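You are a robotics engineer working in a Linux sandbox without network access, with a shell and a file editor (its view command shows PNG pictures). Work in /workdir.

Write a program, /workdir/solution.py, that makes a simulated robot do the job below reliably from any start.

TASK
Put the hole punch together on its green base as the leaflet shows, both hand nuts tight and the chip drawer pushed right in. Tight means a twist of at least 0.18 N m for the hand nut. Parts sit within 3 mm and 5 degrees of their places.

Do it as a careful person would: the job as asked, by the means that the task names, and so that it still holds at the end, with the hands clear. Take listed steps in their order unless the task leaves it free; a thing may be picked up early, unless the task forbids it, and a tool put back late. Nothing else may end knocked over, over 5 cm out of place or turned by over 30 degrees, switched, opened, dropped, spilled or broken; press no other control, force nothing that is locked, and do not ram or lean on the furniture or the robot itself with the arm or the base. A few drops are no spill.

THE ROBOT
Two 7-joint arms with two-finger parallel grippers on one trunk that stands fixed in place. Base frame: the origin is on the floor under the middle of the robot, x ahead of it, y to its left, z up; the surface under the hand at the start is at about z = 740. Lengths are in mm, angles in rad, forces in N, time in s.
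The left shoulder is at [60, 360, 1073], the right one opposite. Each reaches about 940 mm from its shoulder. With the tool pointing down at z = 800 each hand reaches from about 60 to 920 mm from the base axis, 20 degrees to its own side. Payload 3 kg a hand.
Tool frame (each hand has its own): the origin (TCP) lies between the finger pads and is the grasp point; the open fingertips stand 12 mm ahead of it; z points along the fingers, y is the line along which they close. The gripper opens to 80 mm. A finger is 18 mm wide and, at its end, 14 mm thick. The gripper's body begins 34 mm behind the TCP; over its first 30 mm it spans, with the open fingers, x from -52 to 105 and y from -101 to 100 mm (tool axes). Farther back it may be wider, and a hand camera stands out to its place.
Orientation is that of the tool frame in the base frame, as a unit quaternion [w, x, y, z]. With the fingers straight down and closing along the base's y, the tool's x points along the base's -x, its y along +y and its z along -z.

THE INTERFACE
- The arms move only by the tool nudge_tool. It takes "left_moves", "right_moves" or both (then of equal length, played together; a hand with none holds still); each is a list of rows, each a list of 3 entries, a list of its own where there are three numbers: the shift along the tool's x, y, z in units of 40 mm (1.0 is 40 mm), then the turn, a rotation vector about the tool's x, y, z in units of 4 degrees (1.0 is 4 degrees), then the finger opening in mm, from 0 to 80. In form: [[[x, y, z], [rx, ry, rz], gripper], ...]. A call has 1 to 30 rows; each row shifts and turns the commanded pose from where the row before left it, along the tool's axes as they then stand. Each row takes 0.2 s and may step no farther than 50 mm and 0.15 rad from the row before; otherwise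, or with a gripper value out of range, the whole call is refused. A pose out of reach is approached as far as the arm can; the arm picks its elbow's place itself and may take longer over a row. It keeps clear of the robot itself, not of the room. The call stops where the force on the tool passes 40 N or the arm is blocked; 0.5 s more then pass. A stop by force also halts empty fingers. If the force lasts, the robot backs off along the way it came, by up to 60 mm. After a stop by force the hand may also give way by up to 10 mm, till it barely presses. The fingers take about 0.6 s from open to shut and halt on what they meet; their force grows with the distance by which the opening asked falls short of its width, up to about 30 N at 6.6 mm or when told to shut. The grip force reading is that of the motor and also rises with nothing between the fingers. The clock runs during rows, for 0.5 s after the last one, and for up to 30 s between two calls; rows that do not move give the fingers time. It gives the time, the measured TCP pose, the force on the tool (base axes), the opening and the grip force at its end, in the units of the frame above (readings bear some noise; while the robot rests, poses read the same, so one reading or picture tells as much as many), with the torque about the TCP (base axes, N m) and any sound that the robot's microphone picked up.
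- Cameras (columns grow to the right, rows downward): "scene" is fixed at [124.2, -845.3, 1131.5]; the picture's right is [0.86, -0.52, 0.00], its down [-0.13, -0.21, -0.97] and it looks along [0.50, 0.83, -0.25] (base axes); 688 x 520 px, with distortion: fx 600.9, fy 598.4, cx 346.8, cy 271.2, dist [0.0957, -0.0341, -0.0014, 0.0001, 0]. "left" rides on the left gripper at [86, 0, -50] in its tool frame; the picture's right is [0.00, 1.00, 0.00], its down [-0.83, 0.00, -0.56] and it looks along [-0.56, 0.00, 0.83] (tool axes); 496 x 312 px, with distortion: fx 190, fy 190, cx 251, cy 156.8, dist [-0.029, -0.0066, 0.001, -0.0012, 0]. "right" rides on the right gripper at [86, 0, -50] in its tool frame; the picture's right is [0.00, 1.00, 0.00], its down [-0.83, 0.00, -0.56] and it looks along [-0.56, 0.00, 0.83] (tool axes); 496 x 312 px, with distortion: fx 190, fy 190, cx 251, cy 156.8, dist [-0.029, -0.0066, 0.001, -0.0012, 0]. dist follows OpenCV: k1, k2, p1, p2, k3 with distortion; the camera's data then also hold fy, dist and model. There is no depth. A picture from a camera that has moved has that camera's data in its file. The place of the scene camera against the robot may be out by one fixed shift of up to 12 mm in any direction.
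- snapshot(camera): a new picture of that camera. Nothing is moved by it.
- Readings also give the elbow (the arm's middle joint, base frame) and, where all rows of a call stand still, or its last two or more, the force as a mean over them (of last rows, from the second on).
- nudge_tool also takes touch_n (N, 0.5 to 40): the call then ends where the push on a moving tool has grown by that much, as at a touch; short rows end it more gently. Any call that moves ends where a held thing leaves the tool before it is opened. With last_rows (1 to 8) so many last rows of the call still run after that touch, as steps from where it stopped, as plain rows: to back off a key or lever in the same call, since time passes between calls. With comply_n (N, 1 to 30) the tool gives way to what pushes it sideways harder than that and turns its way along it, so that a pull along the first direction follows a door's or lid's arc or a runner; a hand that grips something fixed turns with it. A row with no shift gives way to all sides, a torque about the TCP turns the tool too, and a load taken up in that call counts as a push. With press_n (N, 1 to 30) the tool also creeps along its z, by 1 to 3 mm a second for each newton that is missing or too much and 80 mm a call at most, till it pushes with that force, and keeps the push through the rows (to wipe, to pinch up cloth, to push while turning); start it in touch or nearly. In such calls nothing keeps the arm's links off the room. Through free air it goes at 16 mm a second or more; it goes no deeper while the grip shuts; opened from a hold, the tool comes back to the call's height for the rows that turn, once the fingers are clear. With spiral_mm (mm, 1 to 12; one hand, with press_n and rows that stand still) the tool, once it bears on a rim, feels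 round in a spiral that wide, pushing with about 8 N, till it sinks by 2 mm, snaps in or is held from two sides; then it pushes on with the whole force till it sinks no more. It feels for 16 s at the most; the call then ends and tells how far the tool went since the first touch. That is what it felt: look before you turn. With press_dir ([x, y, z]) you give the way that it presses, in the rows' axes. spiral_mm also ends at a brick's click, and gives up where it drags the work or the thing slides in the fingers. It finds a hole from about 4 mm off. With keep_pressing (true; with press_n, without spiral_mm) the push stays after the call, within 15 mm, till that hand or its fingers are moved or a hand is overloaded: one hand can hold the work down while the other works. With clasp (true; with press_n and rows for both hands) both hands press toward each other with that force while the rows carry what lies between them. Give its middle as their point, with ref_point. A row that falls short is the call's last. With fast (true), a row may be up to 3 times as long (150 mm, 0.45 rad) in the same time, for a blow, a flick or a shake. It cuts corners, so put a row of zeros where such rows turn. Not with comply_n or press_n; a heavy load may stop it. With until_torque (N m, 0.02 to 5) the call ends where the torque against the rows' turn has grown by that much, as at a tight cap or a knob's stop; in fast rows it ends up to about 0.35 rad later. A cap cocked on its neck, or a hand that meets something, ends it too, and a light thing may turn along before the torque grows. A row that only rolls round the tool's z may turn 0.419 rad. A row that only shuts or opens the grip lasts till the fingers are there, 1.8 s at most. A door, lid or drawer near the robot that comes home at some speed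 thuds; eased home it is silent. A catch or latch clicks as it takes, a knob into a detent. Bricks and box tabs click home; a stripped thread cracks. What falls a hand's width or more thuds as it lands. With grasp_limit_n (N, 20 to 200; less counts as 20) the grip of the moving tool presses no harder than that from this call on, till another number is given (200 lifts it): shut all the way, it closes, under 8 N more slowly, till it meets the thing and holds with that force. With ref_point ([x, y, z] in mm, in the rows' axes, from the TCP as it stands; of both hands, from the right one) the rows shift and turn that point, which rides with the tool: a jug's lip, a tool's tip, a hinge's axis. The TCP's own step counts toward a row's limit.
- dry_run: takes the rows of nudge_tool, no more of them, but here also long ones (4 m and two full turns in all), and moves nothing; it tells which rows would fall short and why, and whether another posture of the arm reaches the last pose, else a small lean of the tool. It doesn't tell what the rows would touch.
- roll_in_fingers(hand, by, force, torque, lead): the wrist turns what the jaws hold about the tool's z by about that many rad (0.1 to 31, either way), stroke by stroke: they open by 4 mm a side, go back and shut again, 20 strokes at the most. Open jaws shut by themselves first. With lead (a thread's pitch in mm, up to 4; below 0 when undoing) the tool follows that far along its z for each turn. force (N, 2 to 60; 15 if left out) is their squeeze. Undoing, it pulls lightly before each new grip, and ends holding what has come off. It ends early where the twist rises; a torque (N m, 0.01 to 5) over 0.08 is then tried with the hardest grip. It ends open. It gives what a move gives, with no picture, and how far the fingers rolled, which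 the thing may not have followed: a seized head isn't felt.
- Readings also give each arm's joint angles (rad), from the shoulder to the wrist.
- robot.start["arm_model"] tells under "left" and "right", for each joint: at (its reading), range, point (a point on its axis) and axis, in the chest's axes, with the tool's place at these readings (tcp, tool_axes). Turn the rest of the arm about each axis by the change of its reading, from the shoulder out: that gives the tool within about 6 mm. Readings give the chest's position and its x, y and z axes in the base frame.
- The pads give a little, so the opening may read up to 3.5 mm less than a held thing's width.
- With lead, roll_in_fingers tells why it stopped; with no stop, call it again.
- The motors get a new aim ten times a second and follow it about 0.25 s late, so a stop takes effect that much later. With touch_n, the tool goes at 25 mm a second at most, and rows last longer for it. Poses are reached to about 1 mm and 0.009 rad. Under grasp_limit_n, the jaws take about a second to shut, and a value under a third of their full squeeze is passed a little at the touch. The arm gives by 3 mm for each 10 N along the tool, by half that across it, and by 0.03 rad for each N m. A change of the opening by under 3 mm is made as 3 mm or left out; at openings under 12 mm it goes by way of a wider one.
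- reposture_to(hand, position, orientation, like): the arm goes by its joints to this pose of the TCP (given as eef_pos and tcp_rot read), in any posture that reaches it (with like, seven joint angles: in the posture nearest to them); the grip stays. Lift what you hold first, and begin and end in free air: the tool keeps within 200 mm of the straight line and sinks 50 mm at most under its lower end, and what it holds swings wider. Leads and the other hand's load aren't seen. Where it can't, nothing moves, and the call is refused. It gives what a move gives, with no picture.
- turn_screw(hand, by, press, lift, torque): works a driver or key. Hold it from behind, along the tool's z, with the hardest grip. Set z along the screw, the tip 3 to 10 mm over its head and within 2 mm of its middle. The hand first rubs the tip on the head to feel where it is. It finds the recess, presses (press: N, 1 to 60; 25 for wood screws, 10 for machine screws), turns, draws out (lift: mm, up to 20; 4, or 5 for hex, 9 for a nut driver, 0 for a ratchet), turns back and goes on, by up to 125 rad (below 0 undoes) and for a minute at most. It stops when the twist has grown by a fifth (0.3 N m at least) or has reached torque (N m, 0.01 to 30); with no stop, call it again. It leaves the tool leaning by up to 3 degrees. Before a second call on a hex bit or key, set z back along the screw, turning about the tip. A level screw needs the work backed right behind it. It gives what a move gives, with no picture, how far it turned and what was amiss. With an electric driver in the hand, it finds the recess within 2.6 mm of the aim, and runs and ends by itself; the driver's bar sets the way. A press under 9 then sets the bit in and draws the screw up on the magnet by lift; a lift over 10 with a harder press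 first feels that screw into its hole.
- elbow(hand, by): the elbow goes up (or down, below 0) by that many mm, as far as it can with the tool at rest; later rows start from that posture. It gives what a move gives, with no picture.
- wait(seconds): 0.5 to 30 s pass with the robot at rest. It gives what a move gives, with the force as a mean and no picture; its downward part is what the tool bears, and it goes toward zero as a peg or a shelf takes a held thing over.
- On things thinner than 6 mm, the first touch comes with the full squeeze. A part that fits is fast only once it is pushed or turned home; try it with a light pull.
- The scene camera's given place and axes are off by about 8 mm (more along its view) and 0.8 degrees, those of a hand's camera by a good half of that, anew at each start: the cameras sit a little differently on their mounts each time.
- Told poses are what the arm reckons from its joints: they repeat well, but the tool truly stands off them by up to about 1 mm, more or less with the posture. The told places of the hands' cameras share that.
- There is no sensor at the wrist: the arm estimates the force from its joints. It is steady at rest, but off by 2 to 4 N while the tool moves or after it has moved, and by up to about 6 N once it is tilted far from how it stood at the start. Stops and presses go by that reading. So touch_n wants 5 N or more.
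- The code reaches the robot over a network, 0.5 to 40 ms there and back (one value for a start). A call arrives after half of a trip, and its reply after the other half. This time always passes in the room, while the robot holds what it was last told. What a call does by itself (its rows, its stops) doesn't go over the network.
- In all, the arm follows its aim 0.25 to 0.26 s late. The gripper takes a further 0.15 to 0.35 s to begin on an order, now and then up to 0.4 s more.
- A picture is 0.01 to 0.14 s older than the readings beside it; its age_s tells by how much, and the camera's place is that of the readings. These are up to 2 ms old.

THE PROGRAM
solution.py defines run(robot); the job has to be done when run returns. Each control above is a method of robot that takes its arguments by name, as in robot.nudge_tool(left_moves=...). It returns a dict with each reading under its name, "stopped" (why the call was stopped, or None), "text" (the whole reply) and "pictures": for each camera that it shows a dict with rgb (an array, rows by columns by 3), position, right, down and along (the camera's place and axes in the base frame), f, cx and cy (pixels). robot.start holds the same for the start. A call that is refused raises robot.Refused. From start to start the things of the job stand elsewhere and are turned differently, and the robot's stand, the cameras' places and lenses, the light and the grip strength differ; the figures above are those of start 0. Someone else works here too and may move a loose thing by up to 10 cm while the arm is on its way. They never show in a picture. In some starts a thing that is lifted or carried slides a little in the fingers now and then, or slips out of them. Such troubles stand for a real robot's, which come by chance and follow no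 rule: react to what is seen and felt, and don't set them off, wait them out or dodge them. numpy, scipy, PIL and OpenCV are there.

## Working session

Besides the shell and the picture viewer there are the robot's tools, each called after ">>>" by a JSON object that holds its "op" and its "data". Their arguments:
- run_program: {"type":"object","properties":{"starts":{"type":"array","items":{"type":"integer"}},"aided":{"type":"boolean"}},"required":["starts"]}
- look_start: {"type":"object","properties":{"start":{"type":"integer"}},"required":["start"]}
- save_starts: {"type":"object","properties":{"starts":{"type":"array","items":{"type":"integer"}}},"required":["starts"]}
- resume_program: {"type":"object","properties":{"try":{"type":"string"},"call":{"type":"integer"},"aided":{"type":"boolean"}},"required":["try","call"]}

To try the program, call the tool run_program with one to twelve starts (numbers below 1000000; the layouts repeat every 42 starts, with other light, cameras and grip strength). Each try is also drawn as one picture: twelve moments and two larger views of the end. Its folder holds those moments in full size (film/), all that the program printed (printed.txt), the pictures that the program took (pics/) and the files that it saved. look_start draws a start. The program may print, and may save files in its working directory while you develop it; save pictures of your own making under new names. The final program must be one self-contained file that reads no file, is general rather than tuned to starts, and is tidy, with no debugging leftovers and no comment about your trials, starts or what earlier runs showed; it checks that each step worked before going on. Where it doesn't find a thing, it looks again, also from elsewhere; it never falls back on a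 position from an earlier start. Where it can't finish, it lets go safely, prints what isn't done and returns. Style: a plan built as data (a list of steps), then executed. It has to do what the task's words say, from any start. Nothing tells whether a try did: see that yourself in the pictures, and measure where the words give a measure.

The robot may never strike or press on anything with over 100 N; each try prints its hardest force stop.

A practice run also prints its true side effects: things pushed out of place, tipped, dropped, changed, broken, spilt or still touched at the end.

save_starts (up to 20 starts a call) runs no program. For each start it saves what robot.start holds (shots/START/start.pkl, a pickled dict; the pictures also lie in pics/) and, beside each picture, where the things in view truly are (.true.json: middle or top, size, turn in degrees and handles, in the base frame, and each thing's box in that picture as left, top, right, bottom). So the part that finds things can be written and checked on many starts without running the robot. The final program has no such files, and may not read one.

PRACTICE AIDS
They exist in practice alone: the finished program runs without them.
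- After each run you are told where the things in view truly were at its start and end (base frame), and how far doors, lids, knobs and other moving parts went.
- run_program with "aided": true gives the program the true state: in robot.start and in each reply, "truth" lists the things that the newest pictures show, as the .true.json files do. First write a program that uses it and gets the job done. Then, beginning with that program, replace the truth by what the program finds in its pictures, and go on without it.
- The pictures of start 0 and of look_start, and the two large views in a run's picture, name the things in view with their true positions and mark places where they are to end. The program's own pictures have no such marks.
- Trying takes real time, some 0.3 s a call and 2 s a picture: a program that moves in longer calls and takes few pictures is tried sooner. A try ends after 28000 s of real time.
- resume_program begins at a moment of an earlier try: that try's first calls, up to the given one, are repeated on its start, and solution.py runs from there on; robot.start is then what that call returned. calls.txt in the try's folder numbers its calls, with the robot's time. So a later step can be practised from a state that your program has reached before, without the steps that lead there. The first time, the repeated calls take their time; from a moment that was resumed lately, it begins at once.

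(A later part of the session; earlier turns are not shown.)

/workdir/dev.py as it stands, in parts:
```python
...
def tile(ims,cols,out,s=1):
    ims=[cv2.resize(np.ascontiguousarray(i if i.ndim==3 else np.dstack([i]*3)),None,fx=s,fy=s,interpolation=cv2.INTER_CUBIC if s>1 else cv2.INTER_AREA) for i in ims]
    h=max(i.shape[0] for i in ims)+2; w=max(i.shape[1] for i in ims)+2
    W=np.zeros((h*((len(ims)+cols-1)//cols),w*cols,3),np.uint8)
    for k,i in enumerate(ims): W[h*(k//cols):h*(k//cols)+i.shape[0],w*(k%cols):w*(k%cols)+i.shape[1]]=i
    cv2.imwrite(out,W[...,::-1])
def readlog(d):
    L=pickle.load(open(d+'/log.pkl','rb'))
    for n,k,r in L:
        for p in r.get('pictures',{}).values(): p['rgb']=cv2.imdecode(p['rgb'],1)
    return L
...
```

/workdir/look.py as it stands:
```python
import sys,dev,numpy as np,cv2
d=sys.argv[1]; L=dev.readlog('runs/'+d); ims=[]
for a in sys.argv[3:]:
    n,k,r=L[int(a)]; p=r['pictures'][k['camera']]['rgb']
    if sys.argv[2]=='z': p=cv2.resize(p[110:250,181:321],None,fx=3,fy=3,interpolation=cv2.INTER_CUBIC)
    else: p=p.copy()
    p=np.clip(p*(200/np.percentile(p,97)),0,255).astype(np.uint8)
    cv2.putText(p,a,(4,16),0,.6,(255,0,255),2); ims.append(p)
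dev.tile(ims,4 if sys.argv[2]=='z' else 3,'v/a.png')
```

```bash
cd /workdir && cat > nt.sh <<'E'
# nt.sh RUN from to [grep -v pattern]
awk -v a=$2 -v b=$3 '$1>=a && $1<=b' runs/$1/notes.txt | grep -vE "stroke|reposture${4:+|$4}" | sed 's/array//g; s/  */ /g' | cut -c1-150
E
echo == 17; sh nt.sh 028_start17 80 231 "correction|in hand| off " | head -70
```

```text
== 17
80 refit spacer 0.51 [641.6 177.8 775.7] [ 0.1 0. -0.8] tilt 0
80 TRUE [642.0, 178.0, 776.0] est [641.6 177.8 776.5] yaw -164.0 tilt 0
80 STEP move parts away that the punch would shut in
80 MOVE pin fit left [503.7 91. 745.5] -> [500.4 12.8 742.8] w 14 26.0 cost 0 0 0
83 refit pin 0.21 [504.4 91.1 745.3] [ 0.7 0.1 -0.1] tilt 84
85 at grip [ 0.5 -1. -0.3] None
86 width 12.4 [-2. 1.8 -2.9]
92 refit pin 0.26 [480. 25.6 741.2] [ 1.7 -0.2 -4.3] tilt 79
92 TRUE [480.0, 26.0, 745.0] est [480. 25.6 741.2] yaw -122.0 tilt 84
92 MOVE pin lift right [ 824.4 -207.8 745.3] -> [467. -28.9 742.8] w 14 26.0 cost 0 0 0
95 refit pin 0.18 [ 825. -207.7 744.9] [ 0.6 0.2 -0.4] tilt 81
97 at grip [0.2 0.2 0.5] None
98 width 12.6 [0.4 1.3 0.6]
104 refit pin 0.15 [482. -46.8 745.3] [ 2.8 3.8 -0.2] tilt 84
104 TRUE [482.0, -46.0, 745.0] est [482. -46.8 745.3] yaw 29.0 tilt 84
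104 MOVE pin lift right [ 704.1 -150.7 750.7] -> [ 450.2 -112.7 742.8] w 6 18.0 cost 2 0 0
106 refit pin 0.30 [ 703. -150.9 750.1] [-1.1 -0.2 -0.6] tilt 90
106 no longer clear
106 MOVE pin lift right [ 703. -150.9 750.1] -> [ 450.2 -112.7 742.8] w 6 18.0 cost 3 0 0
108 refit pin 0.24 [ 702.5 -150.8 749.5] [-0.5 0.1 -0.6] tilt 90
110 at grip [0.4 0.2 1.1] None
111 width 4.6 [0. 2.1 3.1]
117 refit pin 0.22 [ 429. -125. 741.] [-1.3 -0.6 -3.5] tilt 79
117 TRUE [428.0, -125.0, 745.0] est [ 429. -125. 741.] yaw -59.0 tilt 84
117 STEP set the guide block on the spacers
117 MOVE guide block fit left [680.9 316.6 781.2] -> [629.4 99.8 779. ] w 44 56.0 cost 0 2 0
122 refit guide block 0.28 [680.2 317. 781.7] [-0.7 0.3 0.5] tilt 4
124 at grip [0.7 0. 4.1] stopped in row 6 (left hand): the force on the tool changed by as much as was asked; the commanded pose now lies on the row's
125 look_around [680.9 316.6 781.2]
134 refit guide block 0.28 [681.1 316.8 781.7] [ 0.9 -0.2 0.1] tilt 4
134 MOVE guide block fit left [681.1 316.8 781.7] -> [629.4 99.8 779. ] w 44 56.0 cost 0 2 0
138 refit guide block 0.31 [681.4 317.3 782.1] [0.4 0.5 0.4] tilt 4
140 at grip [-0.6 -0.1 3.8] stopped in row 6 (left hand): the force on the tool changed by as much as was asked; the commanded pose now lies on the ro
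141 look_around [681.1 316.8 781.7]
150 refit guide block 0.26 [681.1 316.9 781.7] [-0.3 -0.4 -0.4] tilt 4
150 MOVE guide block fit left [681.1 316.9 781.7] -> [629.4 99.8 779. ] w 44 56.0 cost 0 2 0
154 refit guide block 0.31 [681.3 317.2 781.8] [0.2 0.3 0.1] tilt 4
156 at grip [ 0.1 -0.1 3.7] stopped in row 6 (left hand): the force on the tool changed by as much as was asked; the commanded pose now lies on the ro
157 look_around [681.1 316.9 781.7]
166 refit guide block 0.27 [681.4 316.9 781.6] [ 0.1 -0.3 -0.2] tilt 4
166 MOVE guide block fit left [681.4 316.9 781.6] -> [629.4 99.8 779. ] w 44 56.0 cost 0 2 0
170 refit guide block 0.31 [681.8 317.2 781.9] [0.4 0.3 0.3] tilt 4
172 at grip [ 0.8 -0.4 3.7] None
173 look_around [681.4 316.9 781.6]
182 refit guide block 0.28 [681.9 316.9 781.5] [ 0. -0.4 -0.4] tilt 4
182 MOVE guide block fit left [681.9 316.9 781.5] -> [629.4 99.8 779. ] w 44 56.0 cost 0 2 0
186 refit guide block 0.31 [682. 317.2 781.7] [0.1 0.3 0.2] tilt 4
188 at grip [ 0.9 -0. 3.9] stopped in row 6 (left hand): the force on the tool changed by as much as was asked; the commanded pose now lies on the row
189 look_around [681.9 316.9 781.5]
198 refit guide block 0.27 [682.2 316.5 781.5] [ 0.2 -0.7 -0.2] tilt 4
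198 MOVE guide block fit left [682.2 316.5 781.5] -> [629.4 99.8 779. ] w 44 56.0 cost 0 2 0
202 refit guide block 0.32 [682.4 317.3 781.5] [0.2 0.8 0. ] tilt 4
204 at grip [0.1 0.2 4.1] stopped in row 5 (left hand): the force on the tool changed by as much as was asked; the commanded pose now lies on the row'
205 look_around [682.2 316.5 781.5]
214 refit guide block 0.26 [682.6 316.3 781.7] [ 0.2 -1. 0.2] tilt 4
214 MOVE guide block fit left [682.6 316.3 781.7] -> [629.4 99.8 779. ] w 44 56.0 cost 0 2 0
218 refit guide block 0.32 [683. 316.7 781.7] [0.4 0.4 0. ] tilt 4
220 at grip [0. 0.5 4.1] stopped in row 6 (left hand): the force on the tool changed by as much as was asked; the commanded pose now lies on the row's
221 look_around [682.6 316.3 781.7]
230 refit guide block 0.28 [682.8 316.3 781.5] [-0.3 -0.4 -0.2] tilt 4
231 END real 378 s, in calls 282 s
```

```bash
cd /workdir && echo == 5; sh nt.sh 028_start5 125 261 | head -100
```

```text
== 5
125 at grip [0.6 0.5 0.4] None
126 width 4.6 [ 1.4 -0.3 1.3]
132 refit pin 0.12 [424.2 104.6 745.3] [-5.4 4.8 -0.2] tilt 84
132 TRUE [422.0, 103.0, 745.0] est [424.2 104.6 745.3] yaw 105.0 tilt 84
132 MOVE pin lift left [763.7 36.3 745.4] -> [450.9 -61.8 742.8] w 50 62.0 cost 3 1 0
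133 travel True None [ 383.7 -481.6 1079.5] [ 380. -480. 1080.]
135 refit pin 0.36 [763.6 37.2 745.3] [-0.1 1. -0.1] tilt 84
137 at grip [ 0.4 -0.1 -0.3] None
138 width 47.8 [ 0.9 -0.2 0.1]
144 refit pin 0.22 [431.6 -49.5 745.3] [ 1.1 0.3 -0.5] tilt 84
144 TRUE [433.0, -50.0, 745.0] est [431.6 -49.5 745.3] yaw -118.0 tilt 84
144 STEP set the guide block on the spacers
144 MOVE guide block fit left [484.1 269.1 774.8] -> [679.9 50.1 779. ] w 44 56.0 cost 0 0 0
146 refit guide block 0.30 [483.9 269.1 775. ] [-0.3 0.1 0.2] tilt 0
148 at grip [-0.1 -0.8 2.4] stopped in row 6 (left hand): the force on the tool changed by as much as was asked; the commanded pose now lies on the ro
149 width 43.9 [1.3 0.3 0.9]
152 in hand 0.43 [-0.4 -0.1 0.7] [ 0.7 -0.2 -0. ]
152 correction 0.00 [ 0. -0. 0.]
152 off [-1.1 -0.8 -1. ] 0.3
154 in hand 0.43 [-0.4 -0.1 0.7] [ 0.7 -0.2 -0. ]
154 correction 0.00 [ 0. -0. 0.]
154 off [-0.2 -0.4 -0.3] 0.3
154 TRUE [680.0, 49.0, 849.0] est [680.2 50.5 849.2] yaw -90.0 tilt 0
155 insert 0 35.7 of 35.0 [ -0.9 -0.7 -35.7] [-0.5 -0.5 -2.3] 
158 refit guide block 0.35 [679.4 49.5 814.1] [-0.5 -0.6 0.1] tilt 0
158 TRUE [679.0, 49.0, 814.0] est [679.9 50.1 814. ] yaw -90.0 tilt 2
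158 STEP start a hand nut on each stud
158 MOVE hand nut fit right [ 809.4 -284.5 748. ] -> [691.8 -27.9 804. ] w 30 42.0 cost 0 0 0
161 refit hand nut 0.35 [ 809.3 -284.8 748. ] [-0.1 -0.2 0.1] tilt 0
163 at grip [ 0.3 -0.6 0.3] None
164 width 28.6 [1.3 1.1 0.7]
167 in hand 0.42 [-0.2 0. -0.2] [ 0. 0.1 -0. ]
167 correction 0.60 [0.1 0.8 0.3]
167 off [-0.3 0.2 -0.1] 0.1
167 TRUE [692.0, -27.0, 822.0] est [692.2 -27.4 822.4] yaw -53.0 tilt 0
168 insert 0 9.9 of 10.0 [ 0.5 -0.3 -9.9] [ 1.4 -0.8 0.4] 
171 refit hand nut 0.33 [691.9 -28.3 812.8] [ 0.1 -0.4 0.8] tilt 0
171 TRUE [692.0, -28.0, 812.0] est [691.8 -27.9 812. ] yaw -48.0 tilt 0
171 MOVE hand nut fit right [ 717.1 -331.9 748. ] -> [692. 128.1 804. ] w 30 42.0 cost 1 0 0
173 refit hand nut 0.05 [ 717.4 -331.5 748. ] [0.3 0.4 0. ] tilt 0
173 look_around [ 717.1 -331.9 748. ]
180 refit chip drawer 0.40 [ 542. -410. 747.7] [-0.3 -0.5 -0.4] tilt 3
180 refit hand nut 0.35 [ 716.6 -331.9 748. ] [-0.5 0.1 -0. ] tilt 0
180 refit pin 0.12 [ 804.3 -186.4 745.4] [-0.4 -1.4 0.1] tilt 84
180 refit pin 0.16 [ 521.3 -259.7 745.3] [-0.3 0.8 -0. ] tilt 84
180 MOVE hand nut fit right [ 716.6 -331.9 748. ] -> [692. 128.1 804. ] w 30 42.0 cost 1 0 0
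183 refit hand nut 0.05 [ 717.2 -331.4 748. ] [0.6 0.5 0. ] tilt 0
183 look_around [ 716.6 -331.9 748. ]
190 refit chip drawer 0.39 [ 541.7 -410. 747.3] [-0.3 0. -0.4] tilt 2
190 refit hand nut 0.35 [ 716.9 -331.9 748. ] [ 0.3 -0.1 -0. ] tilt 0
190 refit pin 0.08 [ 805.4 -185. 745.4] [ 1.1 1.3 -0. ] tilt 84
190 refit pin 0.10 [ 521.5 -259.4 745.3] [ 0.3 0.3 -0. ] tilt 84
190 found pin 2 (([ 805., -185., 745.]), 0.08) (([ 852., -163., 775.]), 0.08)
190 MOVE hand nut fit right [ 716.9 -331.9 748. ] -> [692. 128.1 804. ] w 30 42.0 cost 1 0 0
193 refit hand nut 0.03 [ 716.6 -331.3 748. ] [-0.3 0.6 0. ] tilt 0
193 look_around [ 716.9 -331.9 748. ]
200 refit chip drawer 0.43 [ 542.3 -409.9 747.4] [0.6 0. 0.1] tilt 3
200 refit hand nut 0.37 [ 717. -331.9 748. ] [ 0.1 0.1 -0. ] tilt 0
200 found pin 2 (([ 808., -180., 745.]), 0.07)
200 MOVE hand nut fit right [ 717. -331.9 748. ] -> [692. 128.1 804. ] w 30 42.0 cost 1 0 0
203 refit hand nut 0.04 [ 717.6 -331.4 748. ] [0.6 0.5 0. ] tilt 0
203 look_around [ 717. -331.9 748. ]
210 refit chip drawer 0.42 [ 541.6 -409.7 747.2] [-0.7 0.3 -0.3] tilt 2
210 refit hand nut 0.38 [ 717. -331.8 748. ] [-0. 0.1 0. ] tilt 0
210 found pin 2 (([ 850., -164., 776.]), 0.08) (([ 809., -177., 745.]), 0.05)
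210 MOVE hand nut fit right [ 717. -331.8 748. ] -> [692. 128.1 804. ] w 30 42.0 cost 1 0 0
213 refit hand nut 0.03 [ 717.1 -331.2 748. ] [0. 0.6 0. ] tilt 0
213 look_around [ 717. -331.8 748. ]
220 refit chip drawer 0.41 [ 541.8 -409.8 747.2] [ 0.2 -0.2 0.1] tilt 3
220 refit hand nut 0.32 [ 716.9 -331.8 748. ] [-0.1 0. -0. ] tilt 0
220 found pin 2
220 MOVE hand nut fit right [ 716.9 -331.8 748. ] -> [692. 128.1 804. ] w 30 42.0 cost 1 0 0
223 refit hand nut 0.04 [ 716.7 -331.3 748. ] [-0.2 0.5 0.1] tilt 0
223 look_around [ 716.9 -331.8 748. ]
230 refit chip drawer 0.37 [ 542. -409.8 747.6] [0.3 0. 0.4] tilt 2
230 refit hand nut 0.37 [ 717. -331.9 748. ] [ 0.1 -0.1 0. ] tilt 0
230 found pin 2 (([ 803., -188., 747.]), 0.14)
230 MOVE hand nut fit right [ 717. -331.9 748. ] -> [692. 128.1 804. ] w 30 42.0 cost 1 0 0
233 refit hand nut 0.04 [ 716.8 -331.2 748. ] [-0.2 0.7 0. ] tilt 0
233 look_around [ 717. -331.9 748. ]
240 refit chip drawer 0.38 [ 541.8 -409.6 747.4] [-0.3 0.2 -0.3] tilt 2
240 refit hand nut 0.33 [ 716.9 -332. 748. ] [-0.1 -0.1 0. ] tilt 0
240 refit pin 0.07 [ 804.9 -185.5 745.4] [ 1.6 2.6 -1.4] tilt 84
240 found pin 2 (([ 805., -185., 745.]), 0.07)
240 MOVE hand nut fit right [ 716.9 -332. 748. ] -> [692. 128.1 804. ] w 30 42.0 cost 1 0 0
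243 refit hand nut 0.04 [ 716.5 -331.6 748. ] [-0.4 0.4 0. ] tilt 0
243 look_around [ 716.9 -332. 748. ]
250 refit chip drawer 0.41 [ 542.1 -409.9 747.4] [ 0.3 -0.3 0.1] tilt 3
250 refit hand nut 0.37 [ 717. -331.8 748. ] [ 0.1 0.1 -0. ] tilt 0
250 found pin 2 (([ 804., -187., 746.]), 0.12)
250 MOVE hand nut fit right [ 717. -331.8 748. ] -> [692. 128.1 804. ] w 30 42.0 cost 1 0 0
253 refit hand nut 0.05 [ 717. -331.2 748. ] [0. 0.7 0. ] tilt 0
253 look_around [ 717. -331.8 748. ]
260 refit chip drawer 0.40 [ 542.1 -409.9 747.6] [-0. -0. 0.2] tilt 3
260 refit hand nut 0.37 [ 716.8 -332. 748. ] [-0.2 -0.1 0. ] tilt 0
260 refit pin 0.12 [ 803.7 -187.1 746.3] [0.1 0.1 0.1] tilt 82
260 found pin 1 (([ 883., -163., 777.]), 0.06)
261 END real 441 s, in calls 344 s
```

```bash
cd /workdir && echo == 1; sh nt.sh 028_start1 34 230 "correction|in hand| off " | head -90; python look.py 028_start5 f 173 161 152 132 178 179
```

```text
== 1
34 base [680.2 99.5 740. ] -90.00695892956335 0.5342733462918331
34 found board 1 (([ 680., -115., 754.]), 0.31)
34 found die plate 1 (([709., 247., 751.]), 0.41)
34 found guide block 1 (([665., 409., 775.]), 0.29)
34 found slat rest 1 (([708., 285., 744.]), 0.34)
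34 found press bar 1 (([578., 126., 759.]), 0.27)
34 found chip drawer 1 (([ 496., -328., 748.]), 0.49)
34 found hand nut 2 (([ 657., -228., 748.]), 0.31) (([ 895., -234., 748.]), 0.32)
34 found spacer 2 (([ 658., -161., 758.]), 0.26) (([ 614., -162., 759.]), 0.22)
34 found spring 4 (([ 533., -126., 753.]), 0.53) (([420., -65., 753.]), 0.44) (([ 661., -284., 753.]), 0.46) (([ 412., -169., 753.]), 0.37)
34 found pin 4 (([757., 39., 745.]), 0.36) (([796., -19., 745.]), 0.36) (([ 777., -368., 745.]), 0.27) (([482., 13., 745.]), 0.28)
34 STEP lay the die plate over the studs
34 MOVE die plate drag left [708.6 246.7 751. ] -> [708.3 271.7 748. ] w 44 56.0 cost 1 0 0
36 refit die plate 0.50 [708.5 247.1 751.1] [-0.2 0.3 0.2] tilt 0
38 at grip [-0.3 -0.5 -0.2] None
39 width 43.9 [ 1.4 -1.4 0.5]
45 refit die plate 0.43 [708.1 271.5 751.1] [-0.7 -0.3 0. ] tilt 0
45 TRUE [709.0, 272.0, 751.0] est [708.1 271.5 751.1] yaw 0.0 tilt 0
45 MOVE die plate fit left [708.1 271.5 751.1] -> [680.2 99.5 768. ] w 44 56.0 cost 2 0 0
47 refit die plate 0.30 [708.6 271.1 751.1] [ 0.5 -0.4 -0. ] tilt 0
49 at grip [-0.5 -0.7 0.2] None
50 width 43.9 [2.2 0.7 0.5]
53 TRUE [680.0, 99.0, 817.0] est [680.1 98.8 817.3] yaw -90.0 tilt 0
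54 insert 0 42.5 of 41.8 [ 0.5 0.6 -42.5] [ 2.4 0.6 -4.2] 
57 refit die plate 0.45 [680.1 98.8 770.9] [-0. -0.7 -0.1] tilt 1
57 TRUE [680.0, 99.0, 771.0] est [680.2 99.5 771. ] yaw -90.0 tilt 0
57 STEP drop a spacer on each stud
57 MOVE spacer fit right [ 658.4 -161.3 758.4] -> [692.1 21.5 774. ] w 20 32.0 cost 0 1 0
60 refit spacer 0.36 [ 658.7 -162.1 758.5] [ 0.3 -0.8 0.1] tilt 0
62 at grip [ 0.1 0.8 -0.5] None
63 width 19.1 [ 0.4 -0.1 1.2]
66 TRUE [690.0, 22.0, 817.0] est [692.3 21.2 817.3] yaw -46.0 tilt 1
67 insert 0 34.0 of 35.8 [ -0.7 0. -34. ] [3.9 2.1 1.7] 
70 refit spacer 0.54 [692.3 21.1 776. ] [ 0.1 -0.4 -0.5] tilt 0
70 TRUE [692.0, 22.0, 776.0] est [692.1 21.5 776.5] yaw -46.0 tilt 0
70 MOVE spacer fit left [ 614.3 -161.9 758.6] -> [692.2 177.5 774. ] w 20 32.0 cost 0 2 0
74 travel True None [ 614.7 -162. 810.1] [ 614.3 -161.9 807.1]
75 refit spacer 0.37 [ 614.2 -161.8 758.5] [-0.1 0. -0.1] tilt 0
77 at grip [ 0.5 0.5 -0.7] None
78 width 17.9 [2.4 0.4 0.2]
86 TRUE [692.0, 179.0, 817.0] est [692. 177.8 817.3] yaw 171.0 tilt 1
87 insert 0 36.4 of 35.8 [ 0.8 0.4 -36.4] [ 1.4 0.2 -0.8] 
90 refit spacer 0.41 [692.6 178.1 776.5] [0.4 0.6 0. ] tilt 0
90 TRUE [692.0, 178.0, 776.0] est [692.2 177.5 776.5] yaw 171.0 tilt 0
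90 STEP move parts away that the punch would shut in
90 MOVE pin lift left [757.2 39.1 745.3] -> [534. -12.7 742.8] w 6 18.0 cost 1 0 0
92 refit pin 0.43 [757.1 39.6 745.3] [-0.1 0.5 0. ] tilt 84
94 at grip [-0.1 -0.2 -0.4] None
95 width 4.6 [-0.2 -0.9 -0.7]
102 refit pin 0.13 [553.6 -1.7 745.3] [-1.1 -1.4 -0.1] tilt 84
102 TRUE [554.0, -1.0, 745.0] est [553.6 -1.7 745.3] yaw 119.0 tilt 84
102 MOVE pin lift right [795.8 -19.1 745.3] -> [418. 28.4 742.8] w 51 63.0 cost 8 3 0
105 refit pin 0.39 [796.1 -19.5 745.3] [ 0.3 -0.4 0. ] tilt 84
107 at grip [-0.2 -0.4 0. ] None
108 width 7.8 [-0.7 -0.6 10.7]
115 refit pin 0.01 [434.8 49.5 753.3] [ 4.7 -0.7 0.9] tilt 84
115 look_around [430.1 50.2 752.4]
124 refit press bar 0.29 [577.7 126.3 758.9] [0.1 0.1 0.1] tilt 0
124 refit spring 0.40 [ 532.9 -125.9 753. ] [ 0.1 0. -0. ] tilt 0
124 refit spring 0.51 [420.5 -64.6 753. ] [0.1 0.3 0. ] tilt 0
124 refit pin 0.36 [482. 13.3 745.3] [0.3 0.6 0.1] tilt 84
124 refit pin 0.29 [553.4 -1.3 745.3] [-0.2 0.5 -0. ] tilt 84
124 found pin 1 (([430., 28., 745.]), 0.3)
124 TRUE [430.0, 29.0, 745.0] est [430.2 27.8 745.3] yaw 174.0 tilt 84
124 STEP set the guide block on the spacers
124 MOVE guide block fit left [664.6 409.3 775.1] -> [680.2 99.5 779. ] w 44 56.0 cost 0 0 0
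126 refit guide block 0.32 [664.6 408.8 775.1] [-0.1 -0.5 0. ] tilt 0
128 at grip [0.4 0.1 2.6] stopped in row 6 (left hand): the force on the tool changed by as much as was asked; the commanded pose now lies on the row'
129 look_around [664.6 409.3 775.1]
136 refit guide block 0.30 [664.8 408.9 775.3] [0.2 0.1 0.2] tilt 0
136 MOVE guide block fit left [664.8 408.9 775.3] -> [680.2 99.5 779. ] w 44 56.0 cost 0 0 0
138 refit guide block 0.30 [664.6 408.7 775. ] [-0.2 -0.2 -0.2] tilt 0
140 at grip [ 1.4 -0.1 2.3] stopped in row 6 (left hand): the force on the tool changed by as much as was asked; the commanded pose now lies on the ro
141 look_around [664.8 408.9 775.3]
148 refit guide block 0.31 [664.7 409.1 775.3] [0.1 0.4 0.3] tilt 0
148 MOVE guide block fit left [664.7 409.1 775.3] -> [680.2 99.5 779. ] w 44 56.0 cost 0 0 0
150 refit guide block 0.30 [664.6 408.7 775.1] [-0.1 -0.4 -0.2] tilt 0
152 at grip [1.2 0.1 2.2] None
153 look_around [664.7 409.1 775.3]
160 refit guide block 0.31 [664.8 409.2 775.4] [0.2 0.4 0.2] tilt 0
160 MOVE guide block fit left [664.8 409.2 775.4] -> [680.2 99.5 779. ] w 44 56.0 cost 0 0 0
162 refit guide block 0.30 [664.9 408.7 775. ] [ 0.1 -0.5 -0.3] tilt 0
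164 at grip [ 0.1 -0.1 2.4] None
165 width 43.7 [-0.8 0.3 6.4]
168 TRUE [680.0, 100.0, 849.0] est [680. 99.1 849.2] yaw -90.0 tilt 0
169 insert 0 35.8 of 35.0 [ 0.7 0.3 -35.8] [ 1.7 -0.4 -3.9] 
172 refit guide block 0.35 [679.3 99.1 813.9] [-0.9 -0.4 -0.1] tilt 2
172 TRUE [678.0, 100.0, 814.0] est [680.2 99.5 814. ] yaw -90.0 tilt 3
172 STEP start a hand nut on each stud
172 MOVE hand nut fit right [ 656.9 -228.3 748.1] -> [692.1 21.5 804. ] w 30 42.0 cost 0 0 0Traceback (most recent call last):
  File "/workdir/look.py", line 4, in <module>
    n,k,r=L[int(a)]; p=r['pictures'][k['camera']]['rgb']
                                     ~^^^^^^^^^^
KeyError: 'camera'
```

View /workdir/v/a.png

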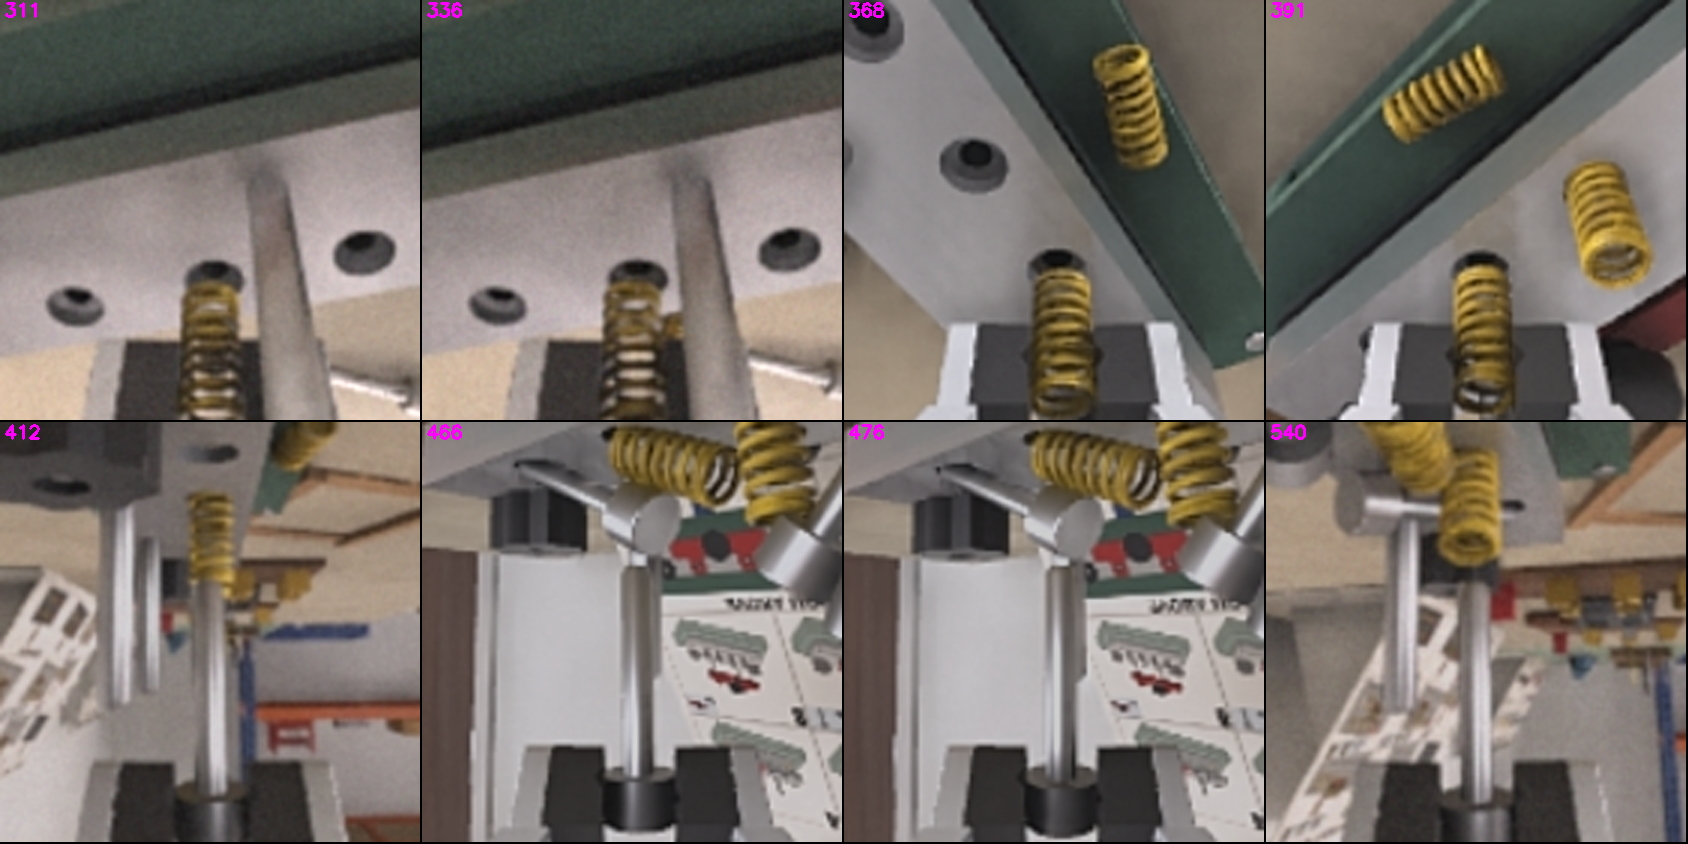

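```bash
cd /workdir && echo == 1; sh nt.sh 028_start1 173 235 "correction|refit (pin|spring|press|chip)" | head -60; echo == 11; sh nt.sh 028_start11 280 440 "refit (pin|press|chip)" | head -90
```

```text
== 1
173 travel True None [ 382.3 481.9 1079.3] [ 380. 480. 1080.]
175 refit hand nut 0.00 [ 656.7 -228.3 748. ] [-0.2 -0. -0.1] tilt 0
175 look_around [ 656.9 -228.3 748.1]
181 refit hand nut 0.00 [ 657. -228.2 748. ] [ 0.1 0.1 -0.1] tilt 0
181 refit hand nut 0.32 [ 895.2 -233.9 748. ] [ 0.5 0.2 -0. ] tilt 0
181 found hand nut 1 (([ 594., -227., 748.]), 0.33)
181 MOVE hand nut fit right [ 594.3 -227.4 747.9] -> [692.1 21.5 804. ] w 30 42.0 cost 0 0 0
184 refit hand nut 0.35 [ 594.9 -228.4 748. ] [ 0.6 -1. 0.1] tilt 0
186 at grip [ 0.2 -0.6 0. ] None
187 width 28.3 [-0.7 -0.1 0.8]
189 look_around [ 593.9 -228.7 841.2]
195 found hand nut 1 (([ 591., -228., 750.]), 0.15)
195 MOVE hand nut fit right [ 591.3 -228.3 749.7] -> [692.1 21.5 804. ] w 30 42.0 cost 0 0 0
199 refit hand nut 0.09 [ 592. -227.8 749.7] [ 0.7 0.4 -0. ] tilt 21
199 look_around [ 591.3 -228.3 749.7]
207 refit hand nut 0.13 [ 591.4 -228.6 750.1] [ 0.1 -0.3 0.4] tilt 22
207 MOVE hand nut fit right [ 591.4 -228.6 750.1] -> [692.1 21.5 804. ] w 30 42.0 cost 0 0 0
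209 refit hand nut 0.20 [ 594.8 -230.1 750.7] [ 3.5 -1.5 0.6] tilt 23
211 at grip [ 0.1 -0.2 -0. ] None
212 width 32.2 [ 0.4 -0.6 0.6]
216 in hand 0.15 [0. 0.7 0. ] [-0.2 -0. 0.1]
216 off [-0.6 1.6 0.1] 0.1
218 in hand 0.19 [-3.4 0.5 -1.9] [-0.5 -2.4 -0. ]
218 off [ 3. -0.8 -2.2] 2.4
220 off [-0.7 -0.1 -1.5] 0.2
222 off [ 0.2 0.4 -1.2] 0.1
224 off [ 0.2 0.3 -1.1] 0.1
226 off [-0.9 -0.7 -0.8] 0.5
227 TRUE [696.0, 22.0, 828.0] est [690.7 23.5 823.5] yaw 40.0 tilt 70
228 insert 0 1.2 of 10.0 [ 0.1 0.3 -1.2] [-1.3 -0.4 1.7] the force on the tool changed by as much as was asked; the 
230 in hand 0.14 [ 0.5 -0.1 0.7] [-0.4 0. 0.3]
230 off [ 0.1 -0.6 0.6] 0.7
230 TRUE [696.0, 21.0, 828.0] est [692.4 22. 821.6] yaw 40.0 tilt 77
231 insert 0 0.4 of 10.0 [-1.6 1.2 -0.4] [-0.8 -0.1 1. ] the force on the tool changed by as much as was asked; the 
233 in hand 0.14 [-0.2 -0.3 -0.3] [ 0.1 -0. -0.1]
233 off [-0.5 -1.2 1.4] 0.6
235 in hand 0.15 [-0.3 -0.4 -0.3] [ 0. -0. -0.]
235 off [-0.1 -0.1 -0.4] 0.3
235 TRUE [696.0, 20.0, 829.0] est [692.3 21.5 822.7] yaw 40.0 tilt 80
== 11
283 TRUE [642.0, -28.0, 807.0] est [642.5 -28. 805. ] yaw 174.0 tilt 0
286 TRUE [642.0, -28.0, 806.0] est [642.5 -28. 805. ] yaw 83.0 tilt 0
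289 TRUE [642.0, -28.0, 806.0] est [642.5 -28. 805. ] yaw -7.0 tilt 0
292 TRUE [642.0, -28.0, 806.0] est [642.5 -28. 805. ] yaw -98.0 tilt 0
295 TRUE [642.0, -28.0, 805.0] est [642.5 -28. 805. ] yaw 172.0 tilt 0
298 TRUE [642.0, -28.0, 805.0] est [642.5 -28. 805. ] yaw 150.0 tilt 0
301 TRUE [642.0, -28.0, 805.0] est [642.5 -28. 805. ] yaw 60.0 tilt 0
304 TRUE [642.0, -28.0, 805.0] est [642.5 -28. 805. ] yaw 33.0 tilt 0
307 TRUE [642.0, -28.0, 805.0] est [642.5 -28. 805. ] yaw 33.0 tilt 0
309 STEP stand a spring in each counterbore
309 MOVE spring fit right [ 749.3 -156.7 752.9] -> [620.5 34. 793. ] w 12 24.0 cost 0 0 0
311 refit spring 0.60 [ 749.2 -157.2 752.2] [-0.1 -0.5 -0.7] tilt 4
313 at grip [ 0.4 -0.6 -0.2] None
314 width 11.3 [-0.2 -0.8 -0.4]
317 in hand 0.36 [-0.3 0.2 -0.3] [-0.1 -0. 0. ]
317 correction 0.58 [ 0.6 -0.6 0.2]
317 off [-0.3 -1.9 0.2] 0.3
319 in hand 0.36 [-0.2 0.2 -0.3] [-0. -0. 0.]
319 correction 0.57 [ 0.7 -0.5 0.3]
319 off [0. 0.9 0.5] 0.5
321 off [-0.4 -0.2 -0.1] 0.3
321 TRUE [621.0, 33.0, 815.0] est [621.6 33.7 814.4] yaw 104.0 tilt 0
322 insert feel 9.0 of 8.0 [-1.9 -2.4 -9. ] [ 0.4 -1.5 -2.5] it sank and bears again, or is held from two sides; the com
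325 refit spring 0.20 [620.4 34.2 805.7] [-0. 0.2 -0.3] tilt 0
325 TRUE [620.0, 34.0, 806.0] est [620.5 34. 806. ] yaw 106.0 tilt 0
325 MOVE spring fit right [ 761.4 -228.5 753. ] -> [620.5 66. 793. ] w 12 24.0 cost 0 0 0
327 refit spring 0.60 [ 761.5 -228.4 752.1] [ 0.1 0.1 -0.9] tilt 4
329 at grip [ 0.2 -0.3 0.5] None
330 width 10.6 [0.5 0.3 0.6]
333 in hand 0.25 [-0.6 0. -0.8] [-0. -0. 0.]
333 correction 0.49 [ 0.4 -0.3 -0.2]
333 off [-1.7 -1.3 -0.3] 0.3
335 in hand 0.29 [ 0.4 -0.2 0.5] [ 0.2 0. -0.1]
335 correction 0.50 [ 0.2 -0.4 -0.2]
335 off [0.1 0.4 1.7] 0.4
337 off [ 0.5 -0.5 -0. ] 0.3
337 TRUE [620.0, 66.0, 809.0] est [620.3 66.1 813.8] yaw -114.0 tilt 0
338 insert feel 5.3 of 8.0 [-3.2 -1.6 -5.3] [ 2.8 -4.6 6.8] 
340 in hand 0.17 [-0. -0. -0.1] [-0. -0. 0.]
340 correction 0.58 [ 0.1 -0.4 -0. ]
340 off [3.1 1.1 5.3] 0.2
342 in hand 0.57 [-4. -0.2 2.2] [ 0.1 -10.6 -0. ]
342 correction 0.53 [ 0.1 -0.2 -0. ]
342 off [-0.2 -4.9 1.4] 10.2
344 off [ 1. 0.2 -0. ] 0.1
346 off [-0.9 0.3 -0.1] 0.1
348 off [ 0.1 -0.4 -0.2] 0.1
348 TRUE [620.0, 66.0, 814.0] est [620.5 66.2 814.1] yaw -113.0 tilt 2
349 insert feel 12.0 of 8.0 [ -1.5 -0.2 -12. ] [ 4.5 -9.9 7.6] 
356 refit spring 0.55 [506.3 -20. 753. ] [ 1. 4.7 -0.2] tilt 0
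356 TRUE [506.0, -20.0, 753.0] est [506.3 -20. 753. ] yaw -67.0 tilt 0
356 MOVE spring fit left [506.3 -20. 753. ] -> [620.5 66. 793. ] w 12 24.0 cost 0 0 0
360 refit spring 0.59 [506.2 -20.6 751.9] [-0.1 -0.6 -1. ] tilt 4
362 at grip [ 0.3 -0. -0.2] None
363 width 11.1 [-1.6 -0.9 2. ]
366 in hand 0.07 [-0. 0.4 -0. ] [-0. -0. 0.]
366 correction 0.37 [-0. -0.2 -0.7]
366 off [-0.9 0.8 -1.4] 0.1
368 in hand 0.21 [-1.5 0.2 0.5] [-0.1 -2.6 -0. ]
368 correction 0.38 [-0. -0.6 -0.7]
368 off [1.3 1.4 0.2] 2.6
370 off [-0.5 -0.5 0.2] 0.4
370 TRUE [620.0, 66.0, 814.0] est [620.9 66. 813.1] yaw 10.0 tilt 2
371 insert feel 9.7 of 8.0 [ 1.2 -1.1 -9.7] [-0.2 -1.5 1.8] it sank and bears again, or is held from two sides; the comm
374 refit spring 0.00 [620.7 65.8 805.9] [ 0.2 -0.3 -0.1] tilt 0
374 refit spring 0.00 [621.6 65.8 804.3] [-0.9 -0. 0.4] tilt 3
374 look_around [622.5 65.8 803.9]
380 found spring 1
380 TRUE [431.0, -95.0, 753.0] est [478.3 49. 752.8] yaw -101.0 tilt 0
380 MOVE spring fit right [431.2 -95. 753. ] -> [620.5 66. 793. ] w 12 24.0 cost 0 0 0
383 refit spring 0.57 [431. -94.9 752.2] [-0.2 0.1 -0.8] tilt 3
385 at grip [-0. 0.2 0.8] None
386 width 10.8 [ 0. -1.1 -0.5]
388 travel True None [623.7 68.6 838.9] [620.6 66.1 827.8]
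394 refit spring 0.65 [481.2 -24. 749.7] [ 0.3 0.7 -3. ] tilt 2
394 TRUE [481.0, -26.0, 753.0] est [481.2 -24. 749.7] yaw -113.0 tilt 0
394 MOVE spring fit left [481.2 -24. 749.7] -> [620.5 66. 793. ] w 12 24.0 cost 0 0 0
398 refit spring 0.61 [479.3 -25. 749.6] [-1.9 -1. -0.1] tilt 1
400 at grip [ 0.3 0. -0.5] None
401 width 11.1 [-0.3 -1.2 1.4]
403 travel False stopped in row 18 (left hand): the force on the tool passed its limit at 40 N (the readings are from after the stop); the commanded p
406 SOUND heard: thud
406 travel False stopped (left hand): the held thing left the tool; the commanded pose is now the measured one [ 509.6 191.1 1000.7] [480.5 249.7 787.
409 refit spring 0.00 [509.2 190.2 988.1] [-0.6 -0.9 -0.2] tilt 1
409 look_around [509.9 191. 988.2]
415 found spring 2 (([489., 182., 746.]), 0.37)
415 TRUE [489.0, 182.0, 746.0] est [489.2 181.7 745.6] yaw 121.0 tilt 90
415 MOVE spring fit left [ 403.6 -193.3 753. ] -> [620.5 66. 793. ] w 12 24.0 cost 0 1 0
417 refit spring 0.62 [ 403.4 -193.5 752.1] [-0.2 -0.3 -0.9] tilt 3
419 at grip [ 0.9 -0.5 0.2] None
```

```bash
cd /workdir && cat > look.py <<'E'
import sys,os,dev,numpy as np,cv2
if os.path.exists('v/a.png'): os.remove('v/a.png')
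ims=[]
for a in sys.argv[1:]:
    if a in 'zf': mode=a; continue
    if '_' in a: L=dev.readlog('runs/'+a); continue
    i=int(a)
    while L[i][0]!='snapshot': i-=1
    n,k,r=L[i]; p=r['pictures'][k['camera']]['rgb']
    if mode=='z': p=cv2.resize(p[90:230,181:321],None,fx=2.5,fy=2.5,interpolation=cv2.INTER_CUBIC)
    else: p=p.copy()
    cv2.putText(p,str(i),(4,16),0,.6,(255,0,255),2); ims.append(p)
dev.tile(ims,4 if mode=='z' else 3,'v/a.png')
E
python look.py f 028_start5 173 161 152 028_start11 374 325 380 028_start1 199 207 209
```

```text
(no output)
```

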